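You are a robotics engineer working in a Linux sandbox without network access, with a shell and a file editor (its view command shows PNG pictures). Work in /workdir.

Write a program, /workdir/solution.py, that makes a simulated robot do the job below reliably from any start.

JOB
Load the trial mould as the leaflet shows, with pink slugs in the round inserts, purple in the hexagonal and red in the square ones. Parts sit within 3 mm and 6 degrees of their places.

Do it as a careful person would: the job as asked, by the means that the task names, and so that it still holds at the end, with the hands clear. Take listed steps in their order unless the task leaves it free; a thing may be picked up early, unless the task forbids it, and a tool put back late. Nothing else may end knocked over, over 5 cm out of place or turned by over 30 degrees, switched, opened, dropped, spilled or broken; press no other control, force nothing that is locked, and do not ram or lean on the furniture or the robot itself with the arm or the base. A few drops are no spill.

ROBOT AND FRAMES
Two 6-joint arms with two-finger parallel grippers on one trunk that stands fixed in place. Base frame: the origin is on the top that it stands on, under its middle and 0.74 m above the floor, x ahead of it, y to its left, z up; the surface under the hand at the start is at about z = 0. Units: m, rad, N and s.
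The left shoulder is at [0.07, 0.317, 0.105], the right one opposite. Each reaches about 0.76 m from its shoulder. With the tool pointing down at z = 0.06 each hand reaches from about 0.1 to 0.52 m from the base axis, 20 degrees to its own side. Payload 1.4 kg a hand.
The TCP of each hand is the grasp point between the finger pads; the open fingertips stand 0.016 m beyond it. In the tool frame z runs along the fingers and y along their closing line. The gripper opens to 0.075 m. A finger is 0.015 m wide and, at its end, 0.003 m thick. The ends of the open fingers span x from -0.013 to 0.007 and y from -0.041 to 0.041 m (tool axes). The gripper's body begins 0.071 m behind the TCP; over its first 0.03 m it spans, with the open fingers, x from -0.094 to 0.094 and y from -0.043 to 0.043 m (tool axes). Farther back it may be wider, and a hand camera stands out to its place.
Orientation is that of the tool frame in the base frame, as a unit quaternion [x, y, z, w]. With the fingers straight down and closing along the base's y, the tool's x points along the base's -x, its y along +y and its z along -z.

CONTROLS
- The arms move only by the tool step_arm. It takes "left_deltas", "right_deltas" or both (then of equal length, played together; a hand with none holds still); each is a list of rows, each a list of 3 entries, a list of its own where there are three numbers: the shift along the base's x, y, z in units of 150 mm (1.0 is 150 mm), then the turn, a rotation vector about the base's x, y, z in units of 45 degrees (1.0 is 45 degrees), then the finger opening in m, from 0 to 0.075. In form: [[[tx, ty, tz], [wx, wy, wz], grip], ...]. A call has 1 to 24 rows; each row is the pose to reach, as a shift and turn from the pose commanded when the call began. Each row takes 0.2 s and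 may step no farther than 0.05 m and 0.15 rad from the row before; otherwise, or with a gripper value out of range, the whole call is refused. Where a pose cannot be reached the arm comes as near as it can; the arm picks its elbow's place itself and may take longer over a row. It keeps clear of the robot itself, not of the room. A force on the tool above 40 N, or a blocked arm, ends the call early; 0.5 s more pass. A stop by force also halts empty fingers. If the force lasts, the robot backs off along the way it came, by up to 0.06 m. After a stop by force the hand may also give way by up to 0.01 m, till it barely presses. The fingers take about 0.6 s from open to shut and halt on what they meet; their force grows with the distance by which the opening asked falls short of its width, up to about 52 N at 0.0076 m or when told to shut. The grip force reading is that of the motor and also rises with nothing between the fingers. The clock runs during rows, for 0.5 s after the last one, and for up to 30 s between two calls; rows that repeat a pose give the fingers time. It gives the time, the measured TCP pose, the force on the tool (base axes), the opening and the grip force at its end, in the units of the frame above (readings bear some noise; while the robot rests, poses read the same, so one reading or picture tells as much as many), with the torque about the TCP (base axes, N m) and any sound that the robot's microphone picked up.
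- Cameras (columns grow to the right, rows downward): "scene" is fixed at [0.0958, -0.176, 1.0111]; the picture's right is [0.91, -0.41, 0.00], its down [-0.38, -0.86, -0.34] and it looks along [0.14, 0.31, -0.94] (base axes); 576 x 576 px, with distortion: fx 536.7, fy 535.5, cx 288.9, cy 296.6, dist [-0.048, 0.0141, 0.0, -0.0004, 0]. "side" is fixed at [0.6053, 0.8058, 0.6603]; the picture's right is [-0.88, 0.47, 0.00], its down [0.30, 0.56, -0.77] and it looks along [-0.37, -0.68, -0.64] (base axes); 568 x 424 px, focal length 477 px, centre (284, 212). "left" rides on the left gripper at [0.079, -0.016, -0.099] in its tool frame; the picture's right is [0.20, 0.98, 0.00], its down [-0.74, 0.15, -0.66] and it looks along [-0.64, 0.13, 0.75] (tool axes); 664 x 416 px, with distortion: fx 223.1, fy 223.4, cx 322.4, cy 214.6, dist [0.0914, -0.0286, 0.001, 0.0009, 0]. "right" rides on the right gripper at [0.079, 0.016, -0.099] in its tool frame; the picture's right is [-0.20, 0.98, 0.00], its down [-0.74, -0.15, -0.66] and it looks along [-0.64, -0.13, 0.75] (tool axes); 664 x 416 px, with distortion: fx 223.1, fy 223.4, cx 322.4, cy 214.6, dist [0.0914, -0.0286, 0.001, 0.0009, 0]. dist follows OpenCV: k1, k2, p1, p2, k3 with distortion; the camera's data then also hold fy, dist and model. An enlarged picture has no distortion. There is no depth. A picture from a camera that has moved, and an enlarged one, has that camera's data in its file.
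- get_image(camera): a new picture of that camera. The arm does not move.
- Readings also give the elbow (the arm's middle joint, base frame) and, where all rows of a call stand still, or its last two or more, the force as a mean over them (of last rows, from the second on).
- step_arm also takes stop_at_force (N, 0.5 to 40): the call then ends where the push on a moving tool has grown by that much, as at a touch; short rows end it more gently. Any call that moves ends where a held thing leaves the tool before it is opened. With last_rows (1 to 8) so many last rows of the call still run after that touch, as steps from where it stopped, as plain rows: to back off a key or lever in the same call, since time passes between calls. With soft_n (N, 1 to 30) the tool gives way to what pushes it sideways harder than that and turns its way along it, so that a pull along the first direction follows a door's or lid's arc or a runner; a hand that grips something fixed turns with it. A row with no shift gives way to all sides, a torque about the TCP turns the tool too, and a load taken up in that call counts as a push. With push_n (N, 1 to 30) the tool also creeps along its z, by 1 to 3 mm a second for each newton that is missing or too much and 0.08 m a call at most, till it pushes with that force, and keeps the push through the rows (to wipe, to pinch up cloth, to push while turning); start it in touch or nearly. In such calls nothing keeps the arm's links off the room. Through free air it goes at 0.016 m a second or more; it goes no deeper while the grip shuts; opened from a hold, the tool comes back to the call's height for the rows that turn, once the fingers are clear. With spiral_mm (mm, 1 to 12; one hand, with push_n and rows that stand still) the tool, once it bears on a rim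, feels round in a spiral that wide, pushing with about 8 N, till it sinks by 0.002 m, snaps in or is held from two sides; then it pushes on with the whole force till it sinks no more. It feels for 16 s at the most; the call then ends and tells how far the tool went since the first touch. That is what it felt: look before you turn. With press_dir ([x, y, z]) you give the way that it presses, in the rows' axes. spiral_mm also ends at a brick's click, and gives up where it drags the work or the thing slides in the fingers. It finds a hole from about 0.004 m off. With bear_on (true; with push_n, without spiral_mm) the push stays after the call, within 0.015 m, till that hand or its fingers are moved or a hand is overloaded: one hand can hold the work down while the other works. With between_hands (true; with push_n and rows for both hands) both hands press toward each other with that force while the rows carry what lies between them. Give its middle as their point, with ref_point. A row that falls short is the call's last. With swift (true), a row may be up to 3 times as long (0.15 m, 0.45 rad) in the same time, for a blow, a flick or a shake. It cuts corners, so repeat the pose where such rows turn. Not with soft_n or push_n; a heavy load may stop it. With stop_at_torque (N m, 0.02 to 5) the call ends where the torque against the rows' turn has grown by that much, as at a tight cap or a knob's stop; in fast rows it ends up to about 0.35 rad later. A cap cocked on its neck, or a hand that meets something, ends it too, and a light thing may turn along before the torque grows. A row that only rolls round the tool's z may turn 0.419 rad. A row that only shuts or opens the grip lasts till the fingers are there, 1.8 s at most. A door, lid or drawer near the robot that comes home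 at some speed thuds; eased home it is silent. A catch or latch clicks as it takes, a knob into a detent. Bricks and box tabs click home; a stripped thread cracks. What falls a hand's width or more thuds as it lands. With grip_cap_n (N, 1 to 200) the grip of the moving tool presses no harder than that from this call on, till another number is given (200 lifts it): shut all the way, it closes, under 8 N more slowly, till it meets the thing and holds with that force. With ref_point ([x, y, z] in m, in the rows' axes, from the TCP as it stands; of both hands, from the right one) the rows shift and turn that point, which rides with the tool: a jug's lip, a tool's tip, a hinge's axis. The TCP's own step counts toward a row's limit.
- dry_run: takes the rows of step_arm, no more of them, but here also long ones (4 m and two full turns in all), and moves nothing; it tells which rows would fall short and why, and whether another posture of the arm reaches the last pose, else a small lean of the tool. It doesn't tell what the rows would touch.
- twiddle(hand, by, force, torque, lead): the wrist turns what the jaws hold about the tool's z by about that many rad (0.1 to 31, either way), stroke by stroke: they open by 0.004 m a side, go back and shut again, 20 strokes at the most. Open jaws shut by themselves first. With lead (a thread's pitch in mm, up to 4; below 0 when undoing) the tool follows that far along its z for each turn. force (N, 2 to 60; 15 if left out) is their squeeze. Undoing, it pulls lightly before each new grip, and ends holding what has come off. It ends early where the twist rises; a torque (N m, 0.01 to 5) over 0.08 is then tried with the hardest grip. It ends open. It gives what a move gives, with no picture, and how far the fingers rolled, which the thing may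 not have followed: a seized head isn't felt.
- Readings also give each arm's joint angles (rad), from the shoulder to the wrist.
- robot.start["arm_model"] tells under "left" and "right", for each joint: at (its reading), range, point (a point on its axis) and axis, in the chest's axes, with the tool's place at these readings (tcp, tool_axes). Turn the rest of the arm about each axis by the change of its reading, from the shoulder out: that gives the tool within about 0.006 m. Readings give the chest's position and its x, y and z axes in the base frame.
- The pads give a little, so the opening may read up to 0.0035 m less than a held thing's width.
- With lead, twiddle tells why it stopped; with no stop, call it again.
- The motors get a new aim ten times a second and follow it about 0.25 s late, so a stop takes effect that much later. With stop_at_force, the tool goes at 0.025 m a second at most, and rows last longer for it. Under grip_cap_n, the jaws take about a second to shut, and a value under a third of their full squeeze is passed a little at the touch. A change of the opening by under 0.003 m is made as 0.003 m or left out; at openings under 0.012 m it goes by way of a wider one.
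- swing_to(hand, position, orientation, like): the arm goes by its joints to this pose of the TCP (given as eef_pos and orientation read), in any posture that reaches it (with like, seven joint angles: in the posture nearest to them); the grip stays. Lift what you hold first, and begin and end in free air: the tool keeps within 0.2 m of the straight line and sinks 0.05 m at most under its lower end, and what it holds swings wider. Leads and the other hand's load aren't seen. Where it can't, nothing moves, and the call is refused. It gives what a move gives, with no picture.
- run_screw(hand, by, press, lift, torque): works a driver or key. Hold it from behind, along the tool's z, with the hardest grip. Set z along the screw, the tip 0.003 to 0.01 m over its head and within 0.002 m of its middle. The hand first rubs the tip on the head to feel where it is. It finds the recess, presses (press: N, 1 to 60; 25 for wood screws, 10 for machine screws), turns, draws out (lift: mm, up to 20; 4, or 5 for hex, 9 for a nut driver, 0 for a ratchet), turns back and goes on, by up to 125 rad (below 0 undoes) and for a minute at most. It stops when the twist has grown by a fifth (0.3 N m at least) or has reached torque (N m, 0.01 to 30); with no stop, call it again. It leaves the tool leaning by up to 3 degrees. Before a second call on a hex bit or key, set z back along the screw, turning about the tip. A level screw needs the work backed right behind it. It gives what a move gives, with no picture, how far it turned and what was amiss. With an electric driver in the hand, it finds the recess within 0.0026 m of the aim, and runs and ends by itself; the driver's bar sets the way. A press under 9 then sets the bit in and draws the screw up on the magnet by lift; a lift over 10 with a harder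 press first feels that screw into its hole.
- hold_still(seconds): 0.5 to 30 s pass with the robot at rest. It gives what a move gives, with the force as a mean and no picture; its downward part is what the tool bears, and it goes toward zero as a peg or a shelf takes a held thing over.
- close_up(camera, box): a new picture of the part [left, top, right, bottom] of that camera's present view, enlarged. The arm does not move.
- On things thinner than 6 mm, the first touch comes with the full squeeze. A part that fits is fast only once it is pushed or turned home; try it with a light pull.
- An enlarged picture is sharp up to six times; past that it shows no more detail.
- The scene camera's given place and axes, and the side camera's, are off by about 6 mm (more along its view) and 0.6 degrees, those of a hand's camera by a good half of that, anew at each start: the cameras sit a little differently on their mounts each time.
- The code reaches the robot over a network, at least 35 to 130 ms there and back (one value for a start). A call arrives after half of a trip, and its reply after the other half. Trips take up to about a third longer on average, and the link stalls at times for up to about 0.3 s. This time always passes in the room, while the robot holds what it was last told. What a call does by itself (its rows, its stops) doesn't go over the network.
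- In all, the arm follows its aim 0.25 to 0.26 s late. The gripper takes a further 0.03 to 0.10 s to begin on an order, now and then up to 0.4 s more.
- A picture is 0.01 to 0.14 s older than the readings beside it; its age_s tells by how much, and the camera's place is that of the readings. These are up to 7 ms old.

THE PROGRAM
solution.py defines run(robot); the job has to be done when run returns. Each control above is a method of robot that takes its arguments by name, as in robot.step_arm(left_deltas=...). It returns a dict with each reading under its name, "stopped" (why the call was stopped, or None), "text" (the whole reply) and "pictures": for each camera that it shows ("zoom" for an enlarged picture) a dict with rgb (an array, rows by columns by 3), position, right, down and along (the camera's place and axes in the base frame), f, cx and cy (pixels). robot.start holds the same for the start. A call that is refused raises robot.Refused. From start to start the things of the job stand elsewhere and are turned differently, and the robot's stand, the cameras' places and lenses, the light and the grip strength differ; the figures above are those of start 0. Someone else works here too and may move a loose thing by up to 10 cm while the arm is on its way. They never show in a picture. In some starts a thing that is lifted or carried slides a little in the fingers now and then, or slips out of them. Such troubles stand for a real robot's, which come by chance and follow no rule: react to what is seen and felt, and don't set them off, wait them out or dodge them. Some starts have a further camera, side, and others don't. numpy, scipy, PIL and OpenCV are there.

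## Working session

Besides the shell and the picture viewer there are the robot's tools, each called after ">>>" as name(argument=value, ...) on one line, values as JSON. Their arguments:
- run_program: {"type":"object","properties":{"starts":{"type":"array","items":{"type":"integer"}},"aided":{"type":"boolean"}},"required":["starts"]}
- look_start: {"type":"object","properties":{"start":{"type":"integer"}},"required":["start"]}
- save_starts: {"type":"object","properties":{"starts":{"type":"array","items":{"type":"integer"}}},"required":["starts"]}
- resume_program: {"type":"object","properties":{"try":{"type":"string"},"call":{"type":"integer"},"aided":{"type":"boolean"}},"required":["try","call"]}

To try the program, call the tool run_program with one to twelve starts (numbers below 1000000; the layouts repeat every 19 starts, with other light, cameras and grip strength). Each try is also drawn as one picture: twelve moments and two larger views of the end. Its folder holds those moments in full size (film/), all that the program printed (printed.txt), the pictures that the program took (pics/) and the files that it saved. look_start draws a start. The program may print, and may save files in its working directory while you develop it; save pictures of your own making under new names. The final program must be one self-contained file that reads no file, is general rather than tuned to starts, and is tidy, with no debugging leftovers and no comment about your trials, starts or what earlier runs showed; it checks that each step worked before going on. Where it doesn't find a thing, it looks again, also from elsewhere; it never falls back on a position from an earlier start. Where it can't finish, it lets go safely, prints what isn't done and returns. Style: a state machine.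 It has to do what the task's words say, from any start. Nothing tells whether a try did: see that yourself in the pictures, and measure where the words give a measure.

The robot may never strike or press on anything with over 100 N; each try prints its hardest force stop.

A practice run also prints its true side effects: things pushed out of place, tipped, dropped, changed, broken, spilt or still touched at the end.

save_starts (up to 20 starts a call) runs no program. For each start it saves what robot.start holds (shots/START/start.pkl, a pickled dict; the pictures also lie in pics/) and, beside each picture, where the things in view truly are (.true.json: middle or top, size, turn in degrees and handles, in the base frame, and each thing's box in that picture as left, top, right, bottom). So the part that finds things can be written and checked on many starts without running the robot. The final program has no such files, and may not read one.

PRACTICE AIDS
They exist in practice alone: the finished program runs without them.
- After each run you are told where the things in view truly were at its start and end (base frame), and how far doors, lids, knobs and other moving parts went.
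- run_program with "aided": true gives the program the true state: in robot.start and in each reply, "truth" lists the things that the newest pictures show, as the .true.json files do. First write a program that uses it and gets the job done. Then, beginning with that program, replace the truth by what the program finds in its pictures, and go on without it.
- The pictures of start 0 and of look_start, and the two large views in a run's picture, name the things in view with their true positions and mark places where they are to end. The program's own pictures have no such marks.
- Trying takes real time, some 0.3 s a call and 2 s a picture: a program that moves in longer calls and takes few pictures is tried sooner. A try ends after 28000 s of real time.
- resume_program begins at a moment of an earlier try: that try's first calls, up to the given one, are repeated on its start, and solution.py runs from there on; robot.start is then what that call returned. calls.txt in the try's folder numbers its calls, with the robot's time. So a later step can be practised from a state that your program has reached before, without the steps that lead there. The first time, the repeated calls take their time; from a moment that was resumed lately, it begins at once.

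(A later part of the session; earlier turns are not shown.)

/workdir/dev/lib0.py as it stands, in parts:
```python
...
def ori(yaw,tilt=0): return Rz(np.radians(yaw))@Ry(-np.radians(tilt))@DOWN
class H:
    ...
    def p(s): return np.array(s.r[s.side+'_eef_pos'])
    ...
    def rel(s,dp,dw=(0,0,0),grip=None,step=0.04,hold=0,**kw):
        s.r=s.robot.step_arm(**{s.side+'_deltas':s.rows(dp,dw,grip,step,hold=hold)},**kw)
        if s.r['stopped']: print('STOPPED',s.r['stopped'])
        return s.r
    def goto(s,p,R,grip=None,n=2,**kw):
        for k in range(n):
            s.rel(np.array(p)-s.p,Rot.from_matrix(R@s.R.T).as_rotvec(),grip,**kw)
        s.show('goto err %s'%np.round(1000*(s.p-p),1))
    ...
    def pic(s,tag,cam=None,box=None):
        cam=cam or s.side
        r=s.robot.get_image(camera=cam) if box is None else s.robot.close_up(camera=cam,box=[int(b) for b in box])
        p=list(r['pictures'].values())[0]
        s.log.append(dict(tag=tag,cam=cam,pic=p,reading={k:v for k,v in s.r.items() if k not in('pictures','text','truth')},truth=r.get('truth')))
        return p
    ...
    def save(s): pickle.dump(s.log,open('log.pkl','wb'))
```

>>> run_program(starts=[1])

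```text
start 1: the program ran to its end; ended at 21 s after 41 calls; force stops 0; side effects: none; picture: runs/004_start1/film.png
truly, at the start (base frame, m): mould base middle [0.245, -0.332, 0.014], turned -92.0 degrees; round insert middle [0.25, -0.136, 0.014], turned -75.0 degrees; silicone slug middle [0.104, -0.648, 0.015], turned -91.0 degrees; hexagonal insert middle [0.168, -0.084, 0.014], turned -62.0 degrees; round insert middle [0.268, -0.028, 0.014], turned -100.0 degrees; silicone slug middle [0.155, -0.595, 0.015], turned -91.0 degrees; silicone slug middle [0.107, -0.54, 0.015], turned -91.0 degrees; square insert middle [0.135, -0.236, 0.014], turned -73.0 degrees; silicone slug middle [0.154, -0.649, 0.015], turned -91.0 degrees; square insert middle [0.13, -0.158, 0.014], turned -122.0 degrees; silicone slug middle [0.105, -0.594, 0.015], turned -91.0 degrees; guide pin middle [0.418, -0.101, 0.041], turned -94.0 degrees; hexagonal insert middle [0.248, -0.188, 0.014], turned -93.0 degrees; guide pin middle [0.415, -0.148, 0.041], turned -94.0 degrees; guide pin middle [0.411, -0.196, 0.041], turned -94.0 degrees; guide pin middle [0.408, -0.244, 0.041], turned -94.0 degrees
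truly, at the end (base frame, m): mould base middle [0.245, -0.332, 0.014], turned -92.0 degrees; round insert middle [0.25, -0.136, 0.014], turned -75.0 degrees; silicone slug middle [0.104, -0.648, 0.015], turned -91.0 degrees; hexagonal insert middle [0.168, -0.084, 0.014], turned -62.0 degrees; round insert middle [0.268, -0.028, 0.014], turned -100.0 degrees; silicone slug middle [0.155, -0.595, 0.015], turned -91.0 degrees; silicone slug middle [0.107, -0.54, 0.015], turned -91.0 degrees; square insert middle [0.135, -0.236, 0.014], turned -73.0 degrees; silicone slug middle [0.154, -0.649, 0.015], turned -91.0 degrees; square insert middle [0.13, -0.158, 0.014], turned -122.0 degrees; silicone slug middle [0.105, -0.594, 0.015], turned -91.0 degrees; guide pin middle [0.418, -0.101, 0.041], turned -94.0 degrees; hexagonal insert middle [0.248, -0.188, 0.014], turned -93.0 degrees; guide pin middle [0.415, -0.148, 0.041], turned -94.0 degrees; guide pin middle [0.411, -0.196, 0.041], turned -94.0 degrees; guide pin middle [0.408, -0.244, 0.041], turned -94.0 degrees
goto err [-0.6 -0.1  0.2] 2.3 [0.2444, -0.3321, 0.1602] F [2.9, 0.1, 1.1] T [-0.01, -0.01, 0.0] w 0.0751 0.0 [-0.14, -0.148, 0.0, 1.822, 1.466, 1.571, -0.138]
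goto err [-0.5  0.1 -0.6] 4.3 [0.2445, -0.3319, 0.0894] F [0.9, -0.1, 0.9] T [0.01, 0.0, 0.03] w 0.0302 0.1 [-0.138, -0.148, 0.0, 2.103, 1.187, 1.571, -0.141]
goto err [-0.3 -0.2  0.1] 7.6 [0.2447, -0.3322, 0.1001] F [-2.8, -0.9, -0.6] T [-0.01, -0.03, 0.01] w 0.0 39.2 [0.03, -0.243, 0.0, 2.138, 1.251, 1.573, -1.018]
goto err [-0.7  0.3  0.1] 11.0 [0.2993, -0.1997, 0.1401] F [3.5, -0.1, 1.0] T [0.03, 0.06, -0.03] w 0.0751 0.0 [0.34, 0.112, 0.0, 1.648, 1.384, 1.571, 0.337]
goto err [-0.4 -0.4 -0.6] 13.1 [0.3996, -0.2444, 0.1194] F [-3.6, -0.1, -2.0] T [-0.02, -0.02, -0.01] w 0.0751 0.0 [0.145, 0.459, 0.0, 1.281, 1.405, 1.573, 0.145]
goto err [-0.3 -0.1 -2.1] 14.8 [0.4077, -0.2441, 0.0979] F [0.0, 0.0, -1.1] T [0.03, 0.0, 0.0] w 0.0499 0.0 [0.141, 0.487, 0.0, 1.325, 1.33, 1.571, 0.145]
goto err [ 0.5 -0.7  0.1] 17.7 [0.3805, -0.5007, 0.1201] F [-0.9, 0.4, -1.1] T [0.01, -0.01, -0.01] w 0.0751 0.0 [-0.538, 0.616, 0.0, 1.037, 1.491, 1.569, -0.192]
goto err [-0.6  0.3 -1. ] 21.0 [0.1294, -0.5947, 0.099] F [1.7, -2.4, 1.2] T [0.0, 0.04, 0.03] w 0.0751 0.0 [-1.337, 0.288, 0.0, 1.597, 1.255, 1.571, -0.024]
```

```bash
cd /workdir; cat > dev/mont.py <<'EOF'
import cv2, numpy as np
def mont(ims,cols,out,labels=None,bgr=False):
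    h=max(i.shape[0] for i in ims); w=max(i.shape[1] for i in ims)
    rows=(len(ims)+cols-1)//cols
    G=np.zeros((rows*h,cols*w,3),np.uint8)
    for k,im in enumerate(ims):
        im=np.ascontiguousarray(im if bgr else im[...,::-1])
        if labels: cv2.putText(im,str(labels[k]),(5,16),0,0.5,(0,255,255),1)
        G[k//cols*h:k//cols*h+im.shape[0],k%cols*w:k%cols*w+im.shape[1]]=im
    cv2.imwrite(out,G)
EOF
ls runs/004_start1; python3 - <<'EOF'
import sys,pickle; sys.path.insert(0,'dev')
from mont import mont
L=pickle.load(open('runs/004_start1/log.pkl','rb'))
A=[l for l in L if l['cam']!='right']; B=[l for l in L if l['cam']=='right']
mont([l['pic']['rgb'] for l in A[:6]],3,'pics/a.png')
mont([l['pic']['rgb'] for l in B],3,'pics/b.png',[l['tag']+' %.0f'%l['pic']['f'] for l in B])
EOF
```

```text
calls.txt
film
film.png
log.pkl
pics
printed.txt
solution.py
```

View /workdir/pics/a.png

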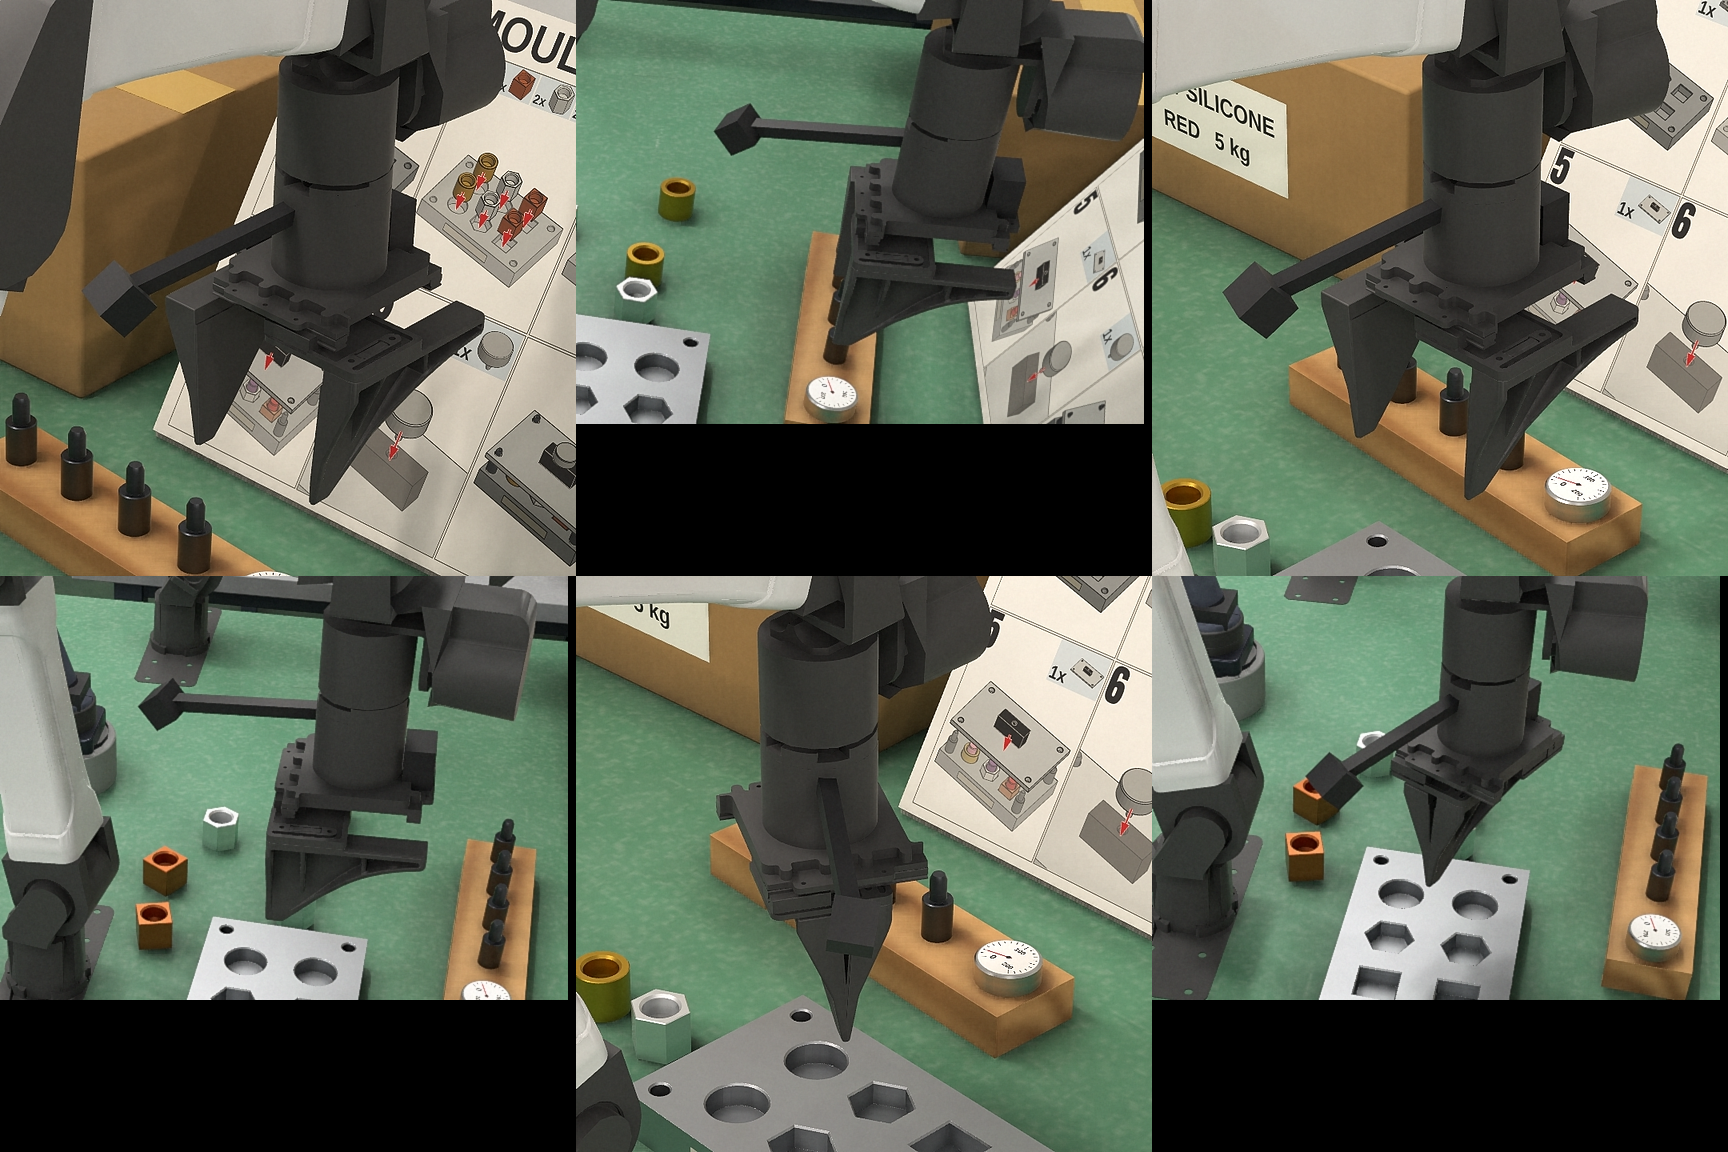

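View /workdir/pics/b.png

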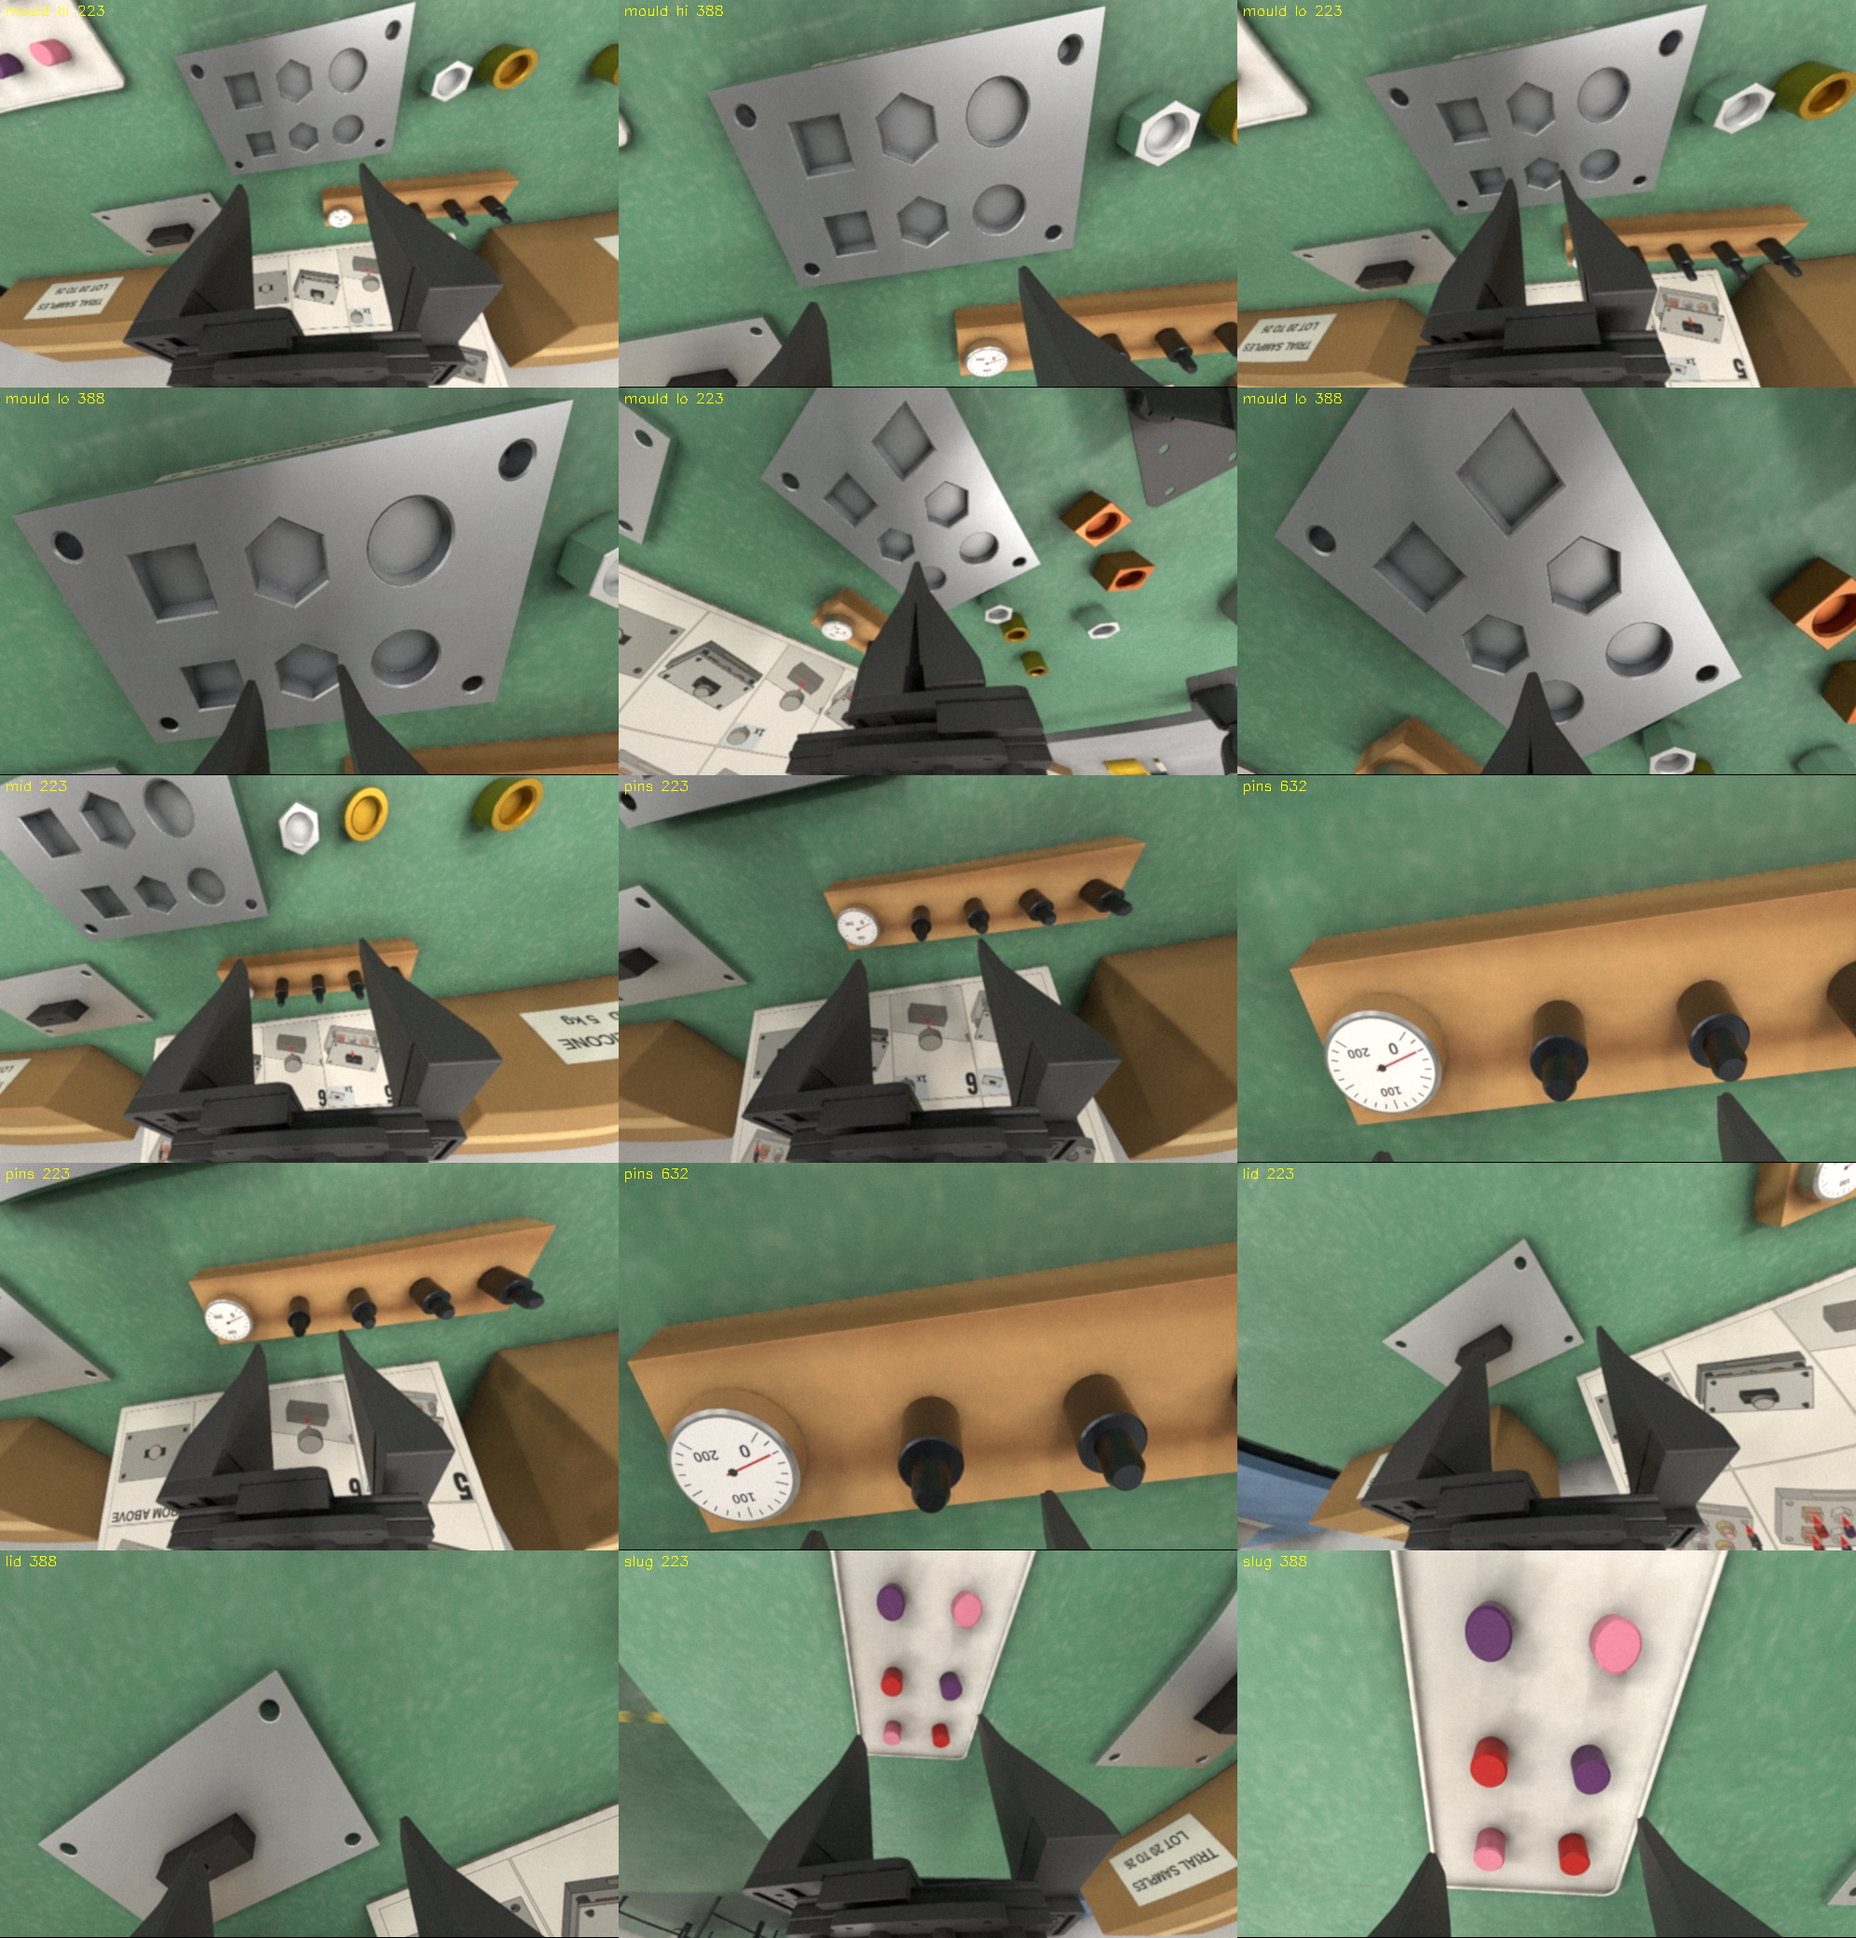

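```bash
cd /workdir; cat > dev/rect.py <<'EOF'
import cv2, numpy as np, json
from scipy.ndimage import map_coordinates
def refine_quad(im,c):
    g=cv2.GaussianBlur(im.astype(np.float32),(0,0),0.8)
    c=np.array(c,float)
    for it in range(3):
        lines=[]
        for i in range(4):
            a,b=c[i],c[(i+1)%4]; t=(b-a)/np.linalg.norm(b-a); n=np.array([-t[1],t[0]])
            P=a+np.linspace(0.05,0.95,80)[:,None]*(b-a); s=np.arange(-3,3.01,0.1)
            Q=P[:,None]+s[None,:,None]*n
            v=np.stack([map_coordinates(g[...,k],[Q[...,1],Q[...,0]],order=3) for k in range(3)],-1)
            d=np.linalg.norm(np.gradient(v,axis=1),axis=-1)
            E=Q[np.arange(80),d.argmax(1)]
            vx,vy,x,y=cv2.fitLine(E.astype(np.float32),cv2.DIST_HUBER,0.3,0.01,0.01).ravel()
            lines.append(np.cross([x,y,1],[x+vx,y+vy,1]))
        c=np.array([(lambda p:p[:2]/p[2])(np.cross(lines[i-1],lines[i])) for i in range(4)])
    return c
def rectify(im,c,W,Hh,sc=8,m=6):
    dst=np.array([[0,0],[W,0],[W,Hh],[0,Hh]],np.float32)*sc+m*sc
    M=cv2.getPerspectiveTransform(c.astype(np.float32),dst)
    o=cv2.warpPerspective(im,M,(int((W+2*m)*sc),int((Hh+2*m)*sc)),flags=cv2.INTER_CUBIC)
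    for x in range(-100,101,10):
        u=int((x+W/2+m)*sc); cv2.line(o,(u,0),(u,12),(0,255,255),1); cv2.putText(o,str(x),(u-10,25),0,0.4,(0,255,255))
    for y in range(-60,61,10):
        v=int((y+Hh/2+m)*sc); cv2.line(o,(0,v),(12,v),(0,255,255),1); cv2.putText(o,str(y),(14,v+4),0,0.4,(0,255,255))
    return o
if __name__=='__main__':
    im=cv2.imread('runs/002_start0/pics/006_zoom.png')
    c=refine_quad(im,np.array([(1441,631),(1646,983),(1393,1101),(1197,742)])-[1152,576]); print(c)
    cv2.imwrite('pics/a.png',rectify(im,c,200,128))
    im=cv2.imread('runs/002_start0/pics/008_zoom.png')
    c=refine_quad(im,np.array([(892,1212),(1104,1606),(829,1718),(628,1309)])-[576,1152]); print(c)
    cv2.imwrite('pics/b.png',rectify(im,c,200,128))
    j=json.load(open('runs/002_start0/pics/008_zoom.json'))
    R=np.array([j['right'],j['down'],j['along']]).T
    d=np.c_[(c-[j['cx'],j['cy']])/j['f'],np.ones(4)]@R.T
    P=np.array(j['position'])+d*((0.005-j['position'][2])/d[:,2])[:,None]; print(P, np.linalg.norm(P-np.roll(P,1,0),axis=1))
EOF
python3 dev/rect.py
```

```text
[[287.58088078  54.48721548]
 [494.6373968  406.19931242]
 [240.06458246 528.99183749]
 [ 43.09363894 163.9734519 ]]
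[[314.86005171  58.43485755]
 [529.39251736 455.50448083]
 [253.30340966 566.9359564 ]
 [ 50.87424108 157.43545183]]
[[0.53842552 0.20917144 0.005     ]
 [0.53161033 0.00895165 0.005     ]
 [0.40385061 0.01316988 0.005     ]
 [0.41053845 0.2135496  0.005     ]] [0.12796199 0.20033574 0.12782934 0.2004913 ]
```

View /workdir/pics/a.png

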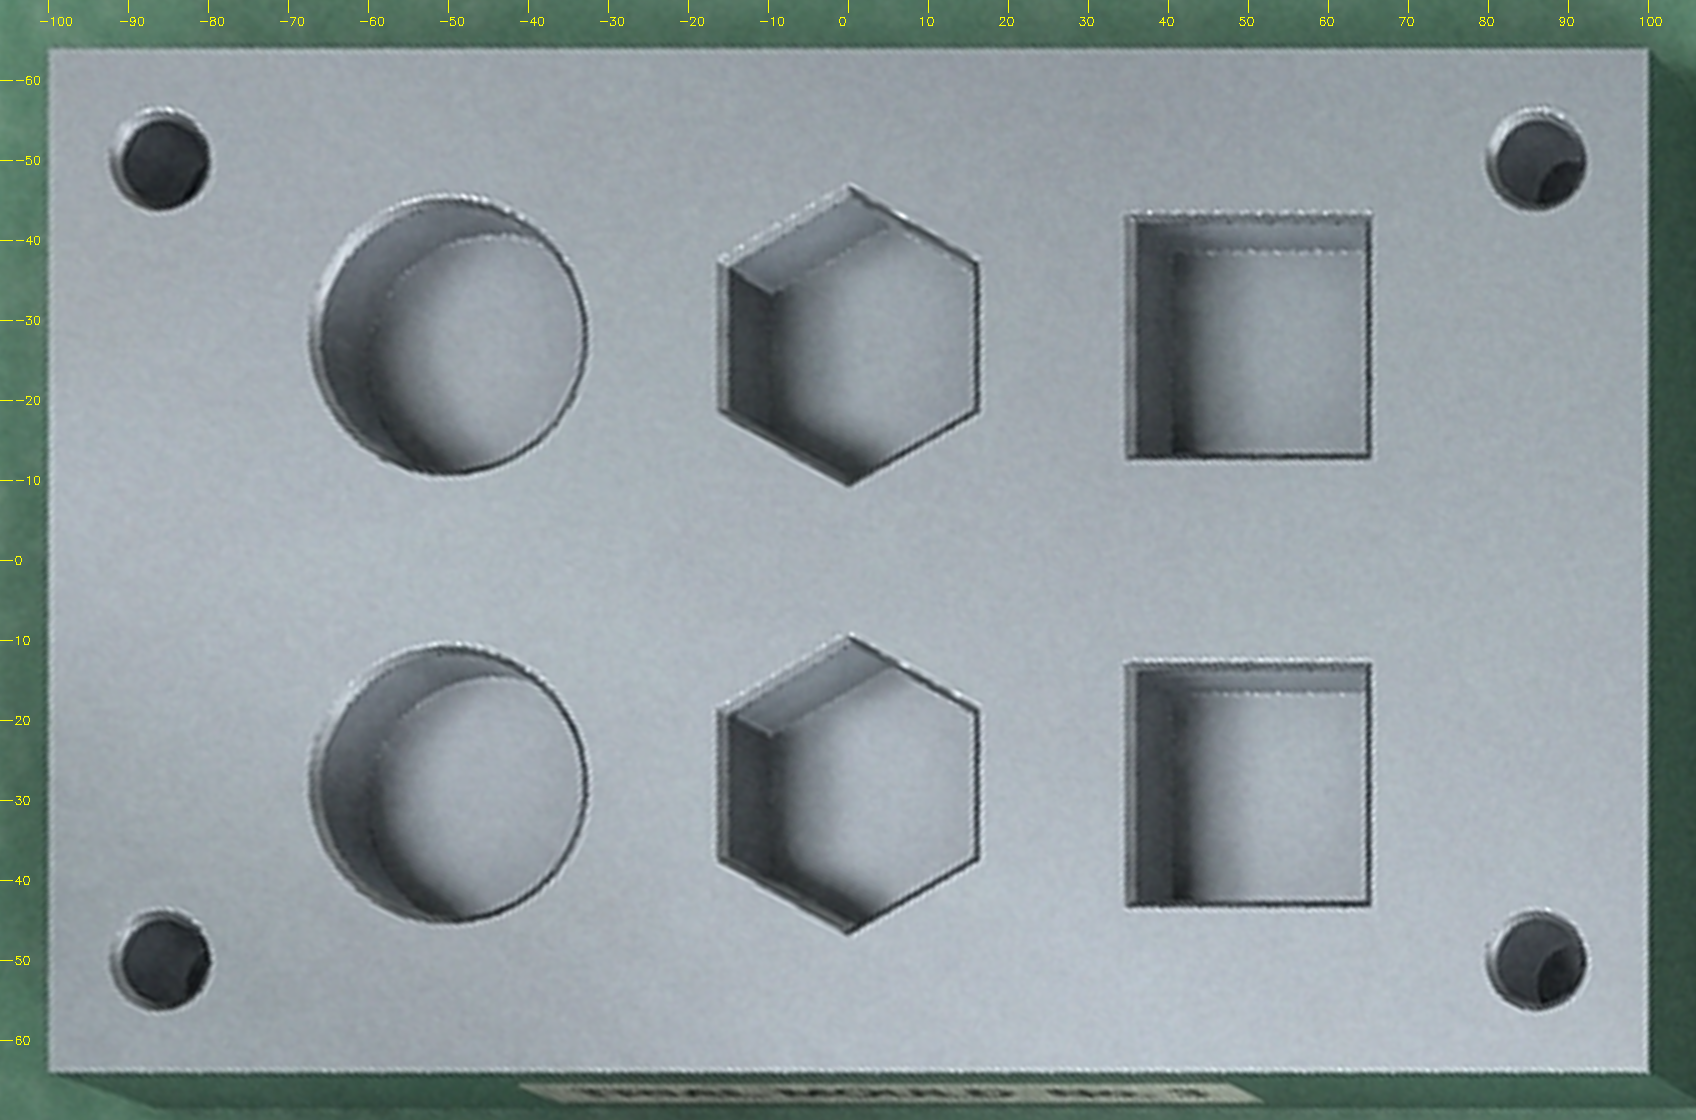

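View /workdir/pics/b.png

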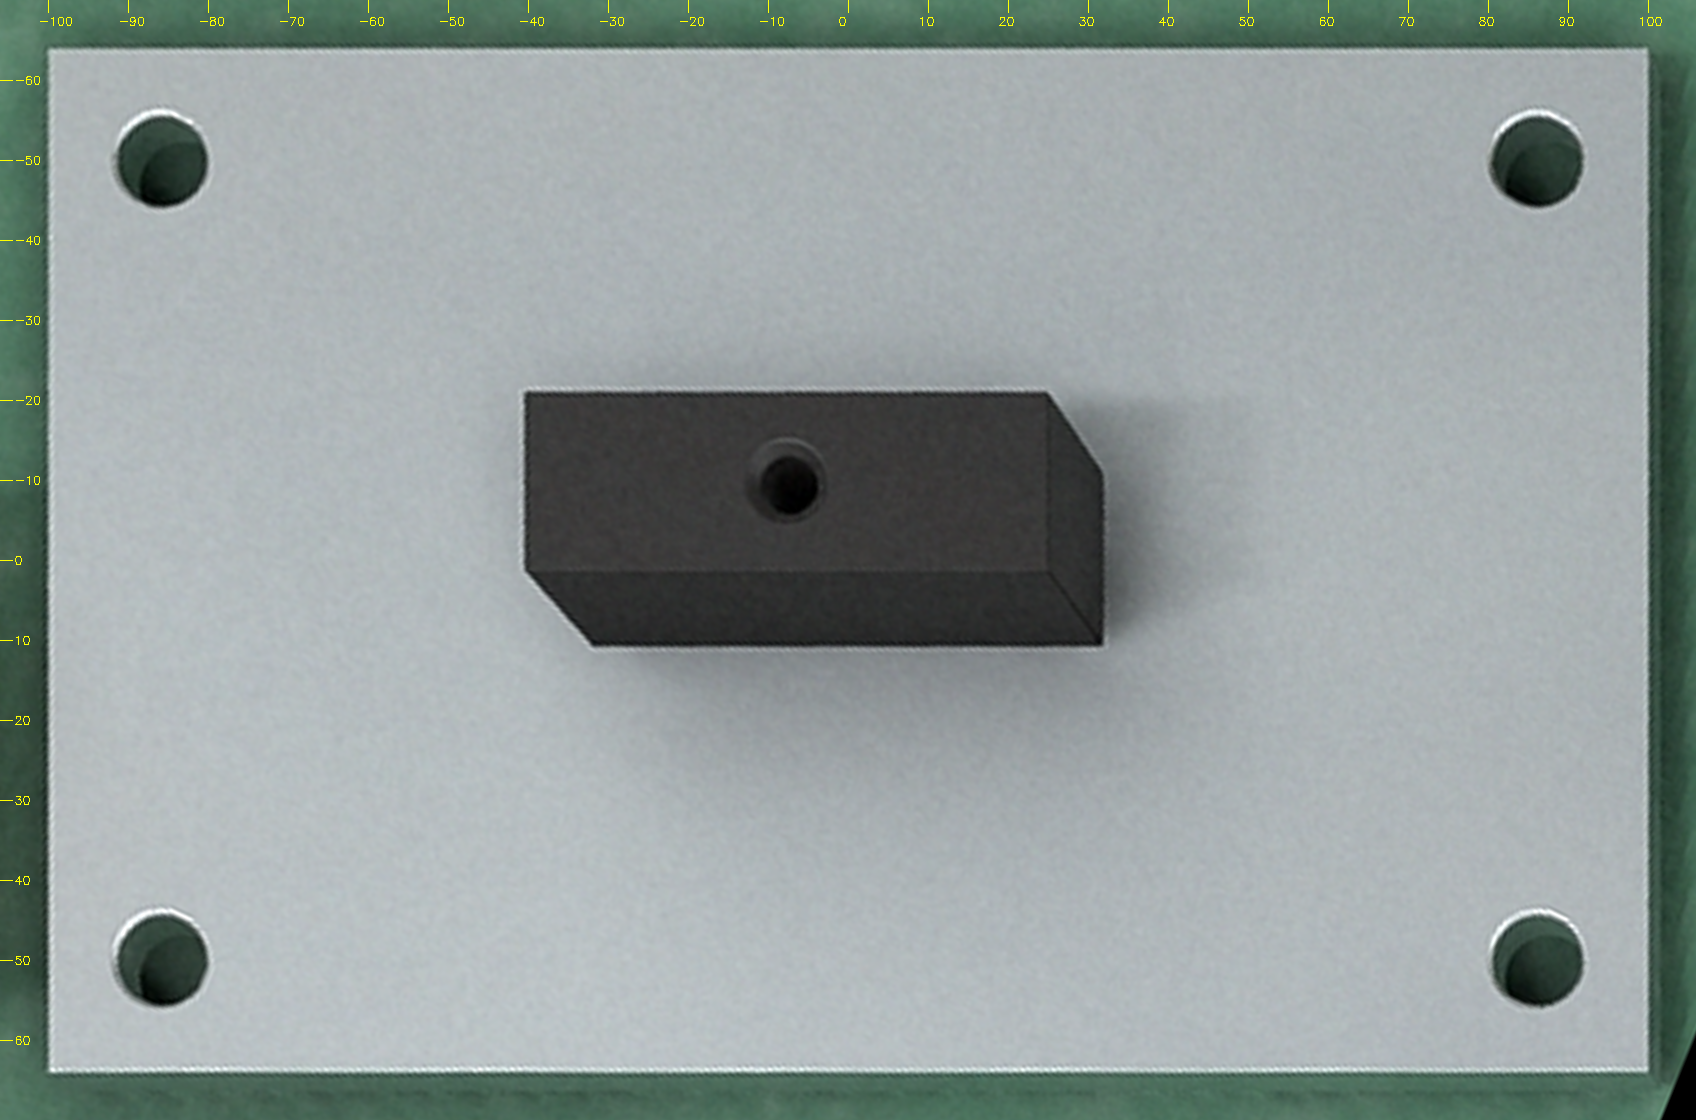

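```bash
cd /workdir
cat dev/lib0.py > solution.py; cat >> solution.py <<'EOF'
def run(robot):
    T=robot.start['truth']
    m=np.array([t for t in T if t['name']=='mould base'][0]['centre'])
    side='left' if m[1]>0 else 'right'
    h=H(robot,side)
    b=np.array([0.06,0.3*np.sign(m[1])])
    az=np.degrees(np.arctan2(*(m[:2]-b)[::-1]))
    def at(r,a,z): return [*(b+r*np.array([np.cos(np.radians(a)),np.sin(np.radians(a))])),z]
    try:
        h.goto(h.p+[-0.03,0,0.05],h.R,n=1)
        for (r,a,z,yaw,tilt) in [(0.22,az,0.20,0,0),(0.22,az+35,0.20,0,0),(0.22,az-35,0.20,0,0),(0.22,az,0.12,0,0),(0.22,az,0.12,40,0),(0.22,az,0.12,80,0),(0.22,az,0.12,80,20),(0.22,az,0.12,40,20),(0.22,az,0.12,0,0),(0.22,az,0.12,-40,0),(0.22,az,0.12,-80,0),(0.22,az,0.12,-80,20),(0.28,az,0.14,0,15),(0.24,az+15,0.10,0,0),(0.24,az-15,0.10,0,0),(0.28,az,0.25,0,0),(0.22,az,0.20,0,0)]:
            h.goto(at(r,a,z),ori(a+yaw,tilt),n=1); h.pic('m')
        h.pic('z',box=[130,0,530,250])
        h.pic('z',box=[0,0,664,416])
        for g in (0.075,0.05,0.03,0.018,0.004):
            h.rel([0,0,0],grip=g,hold=3); h.pic('f%g'%g); h.pic('fz%g'%g,box=[220,140,430,272])
    finally: h.save()
EOF
```

```text
(no output)
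```

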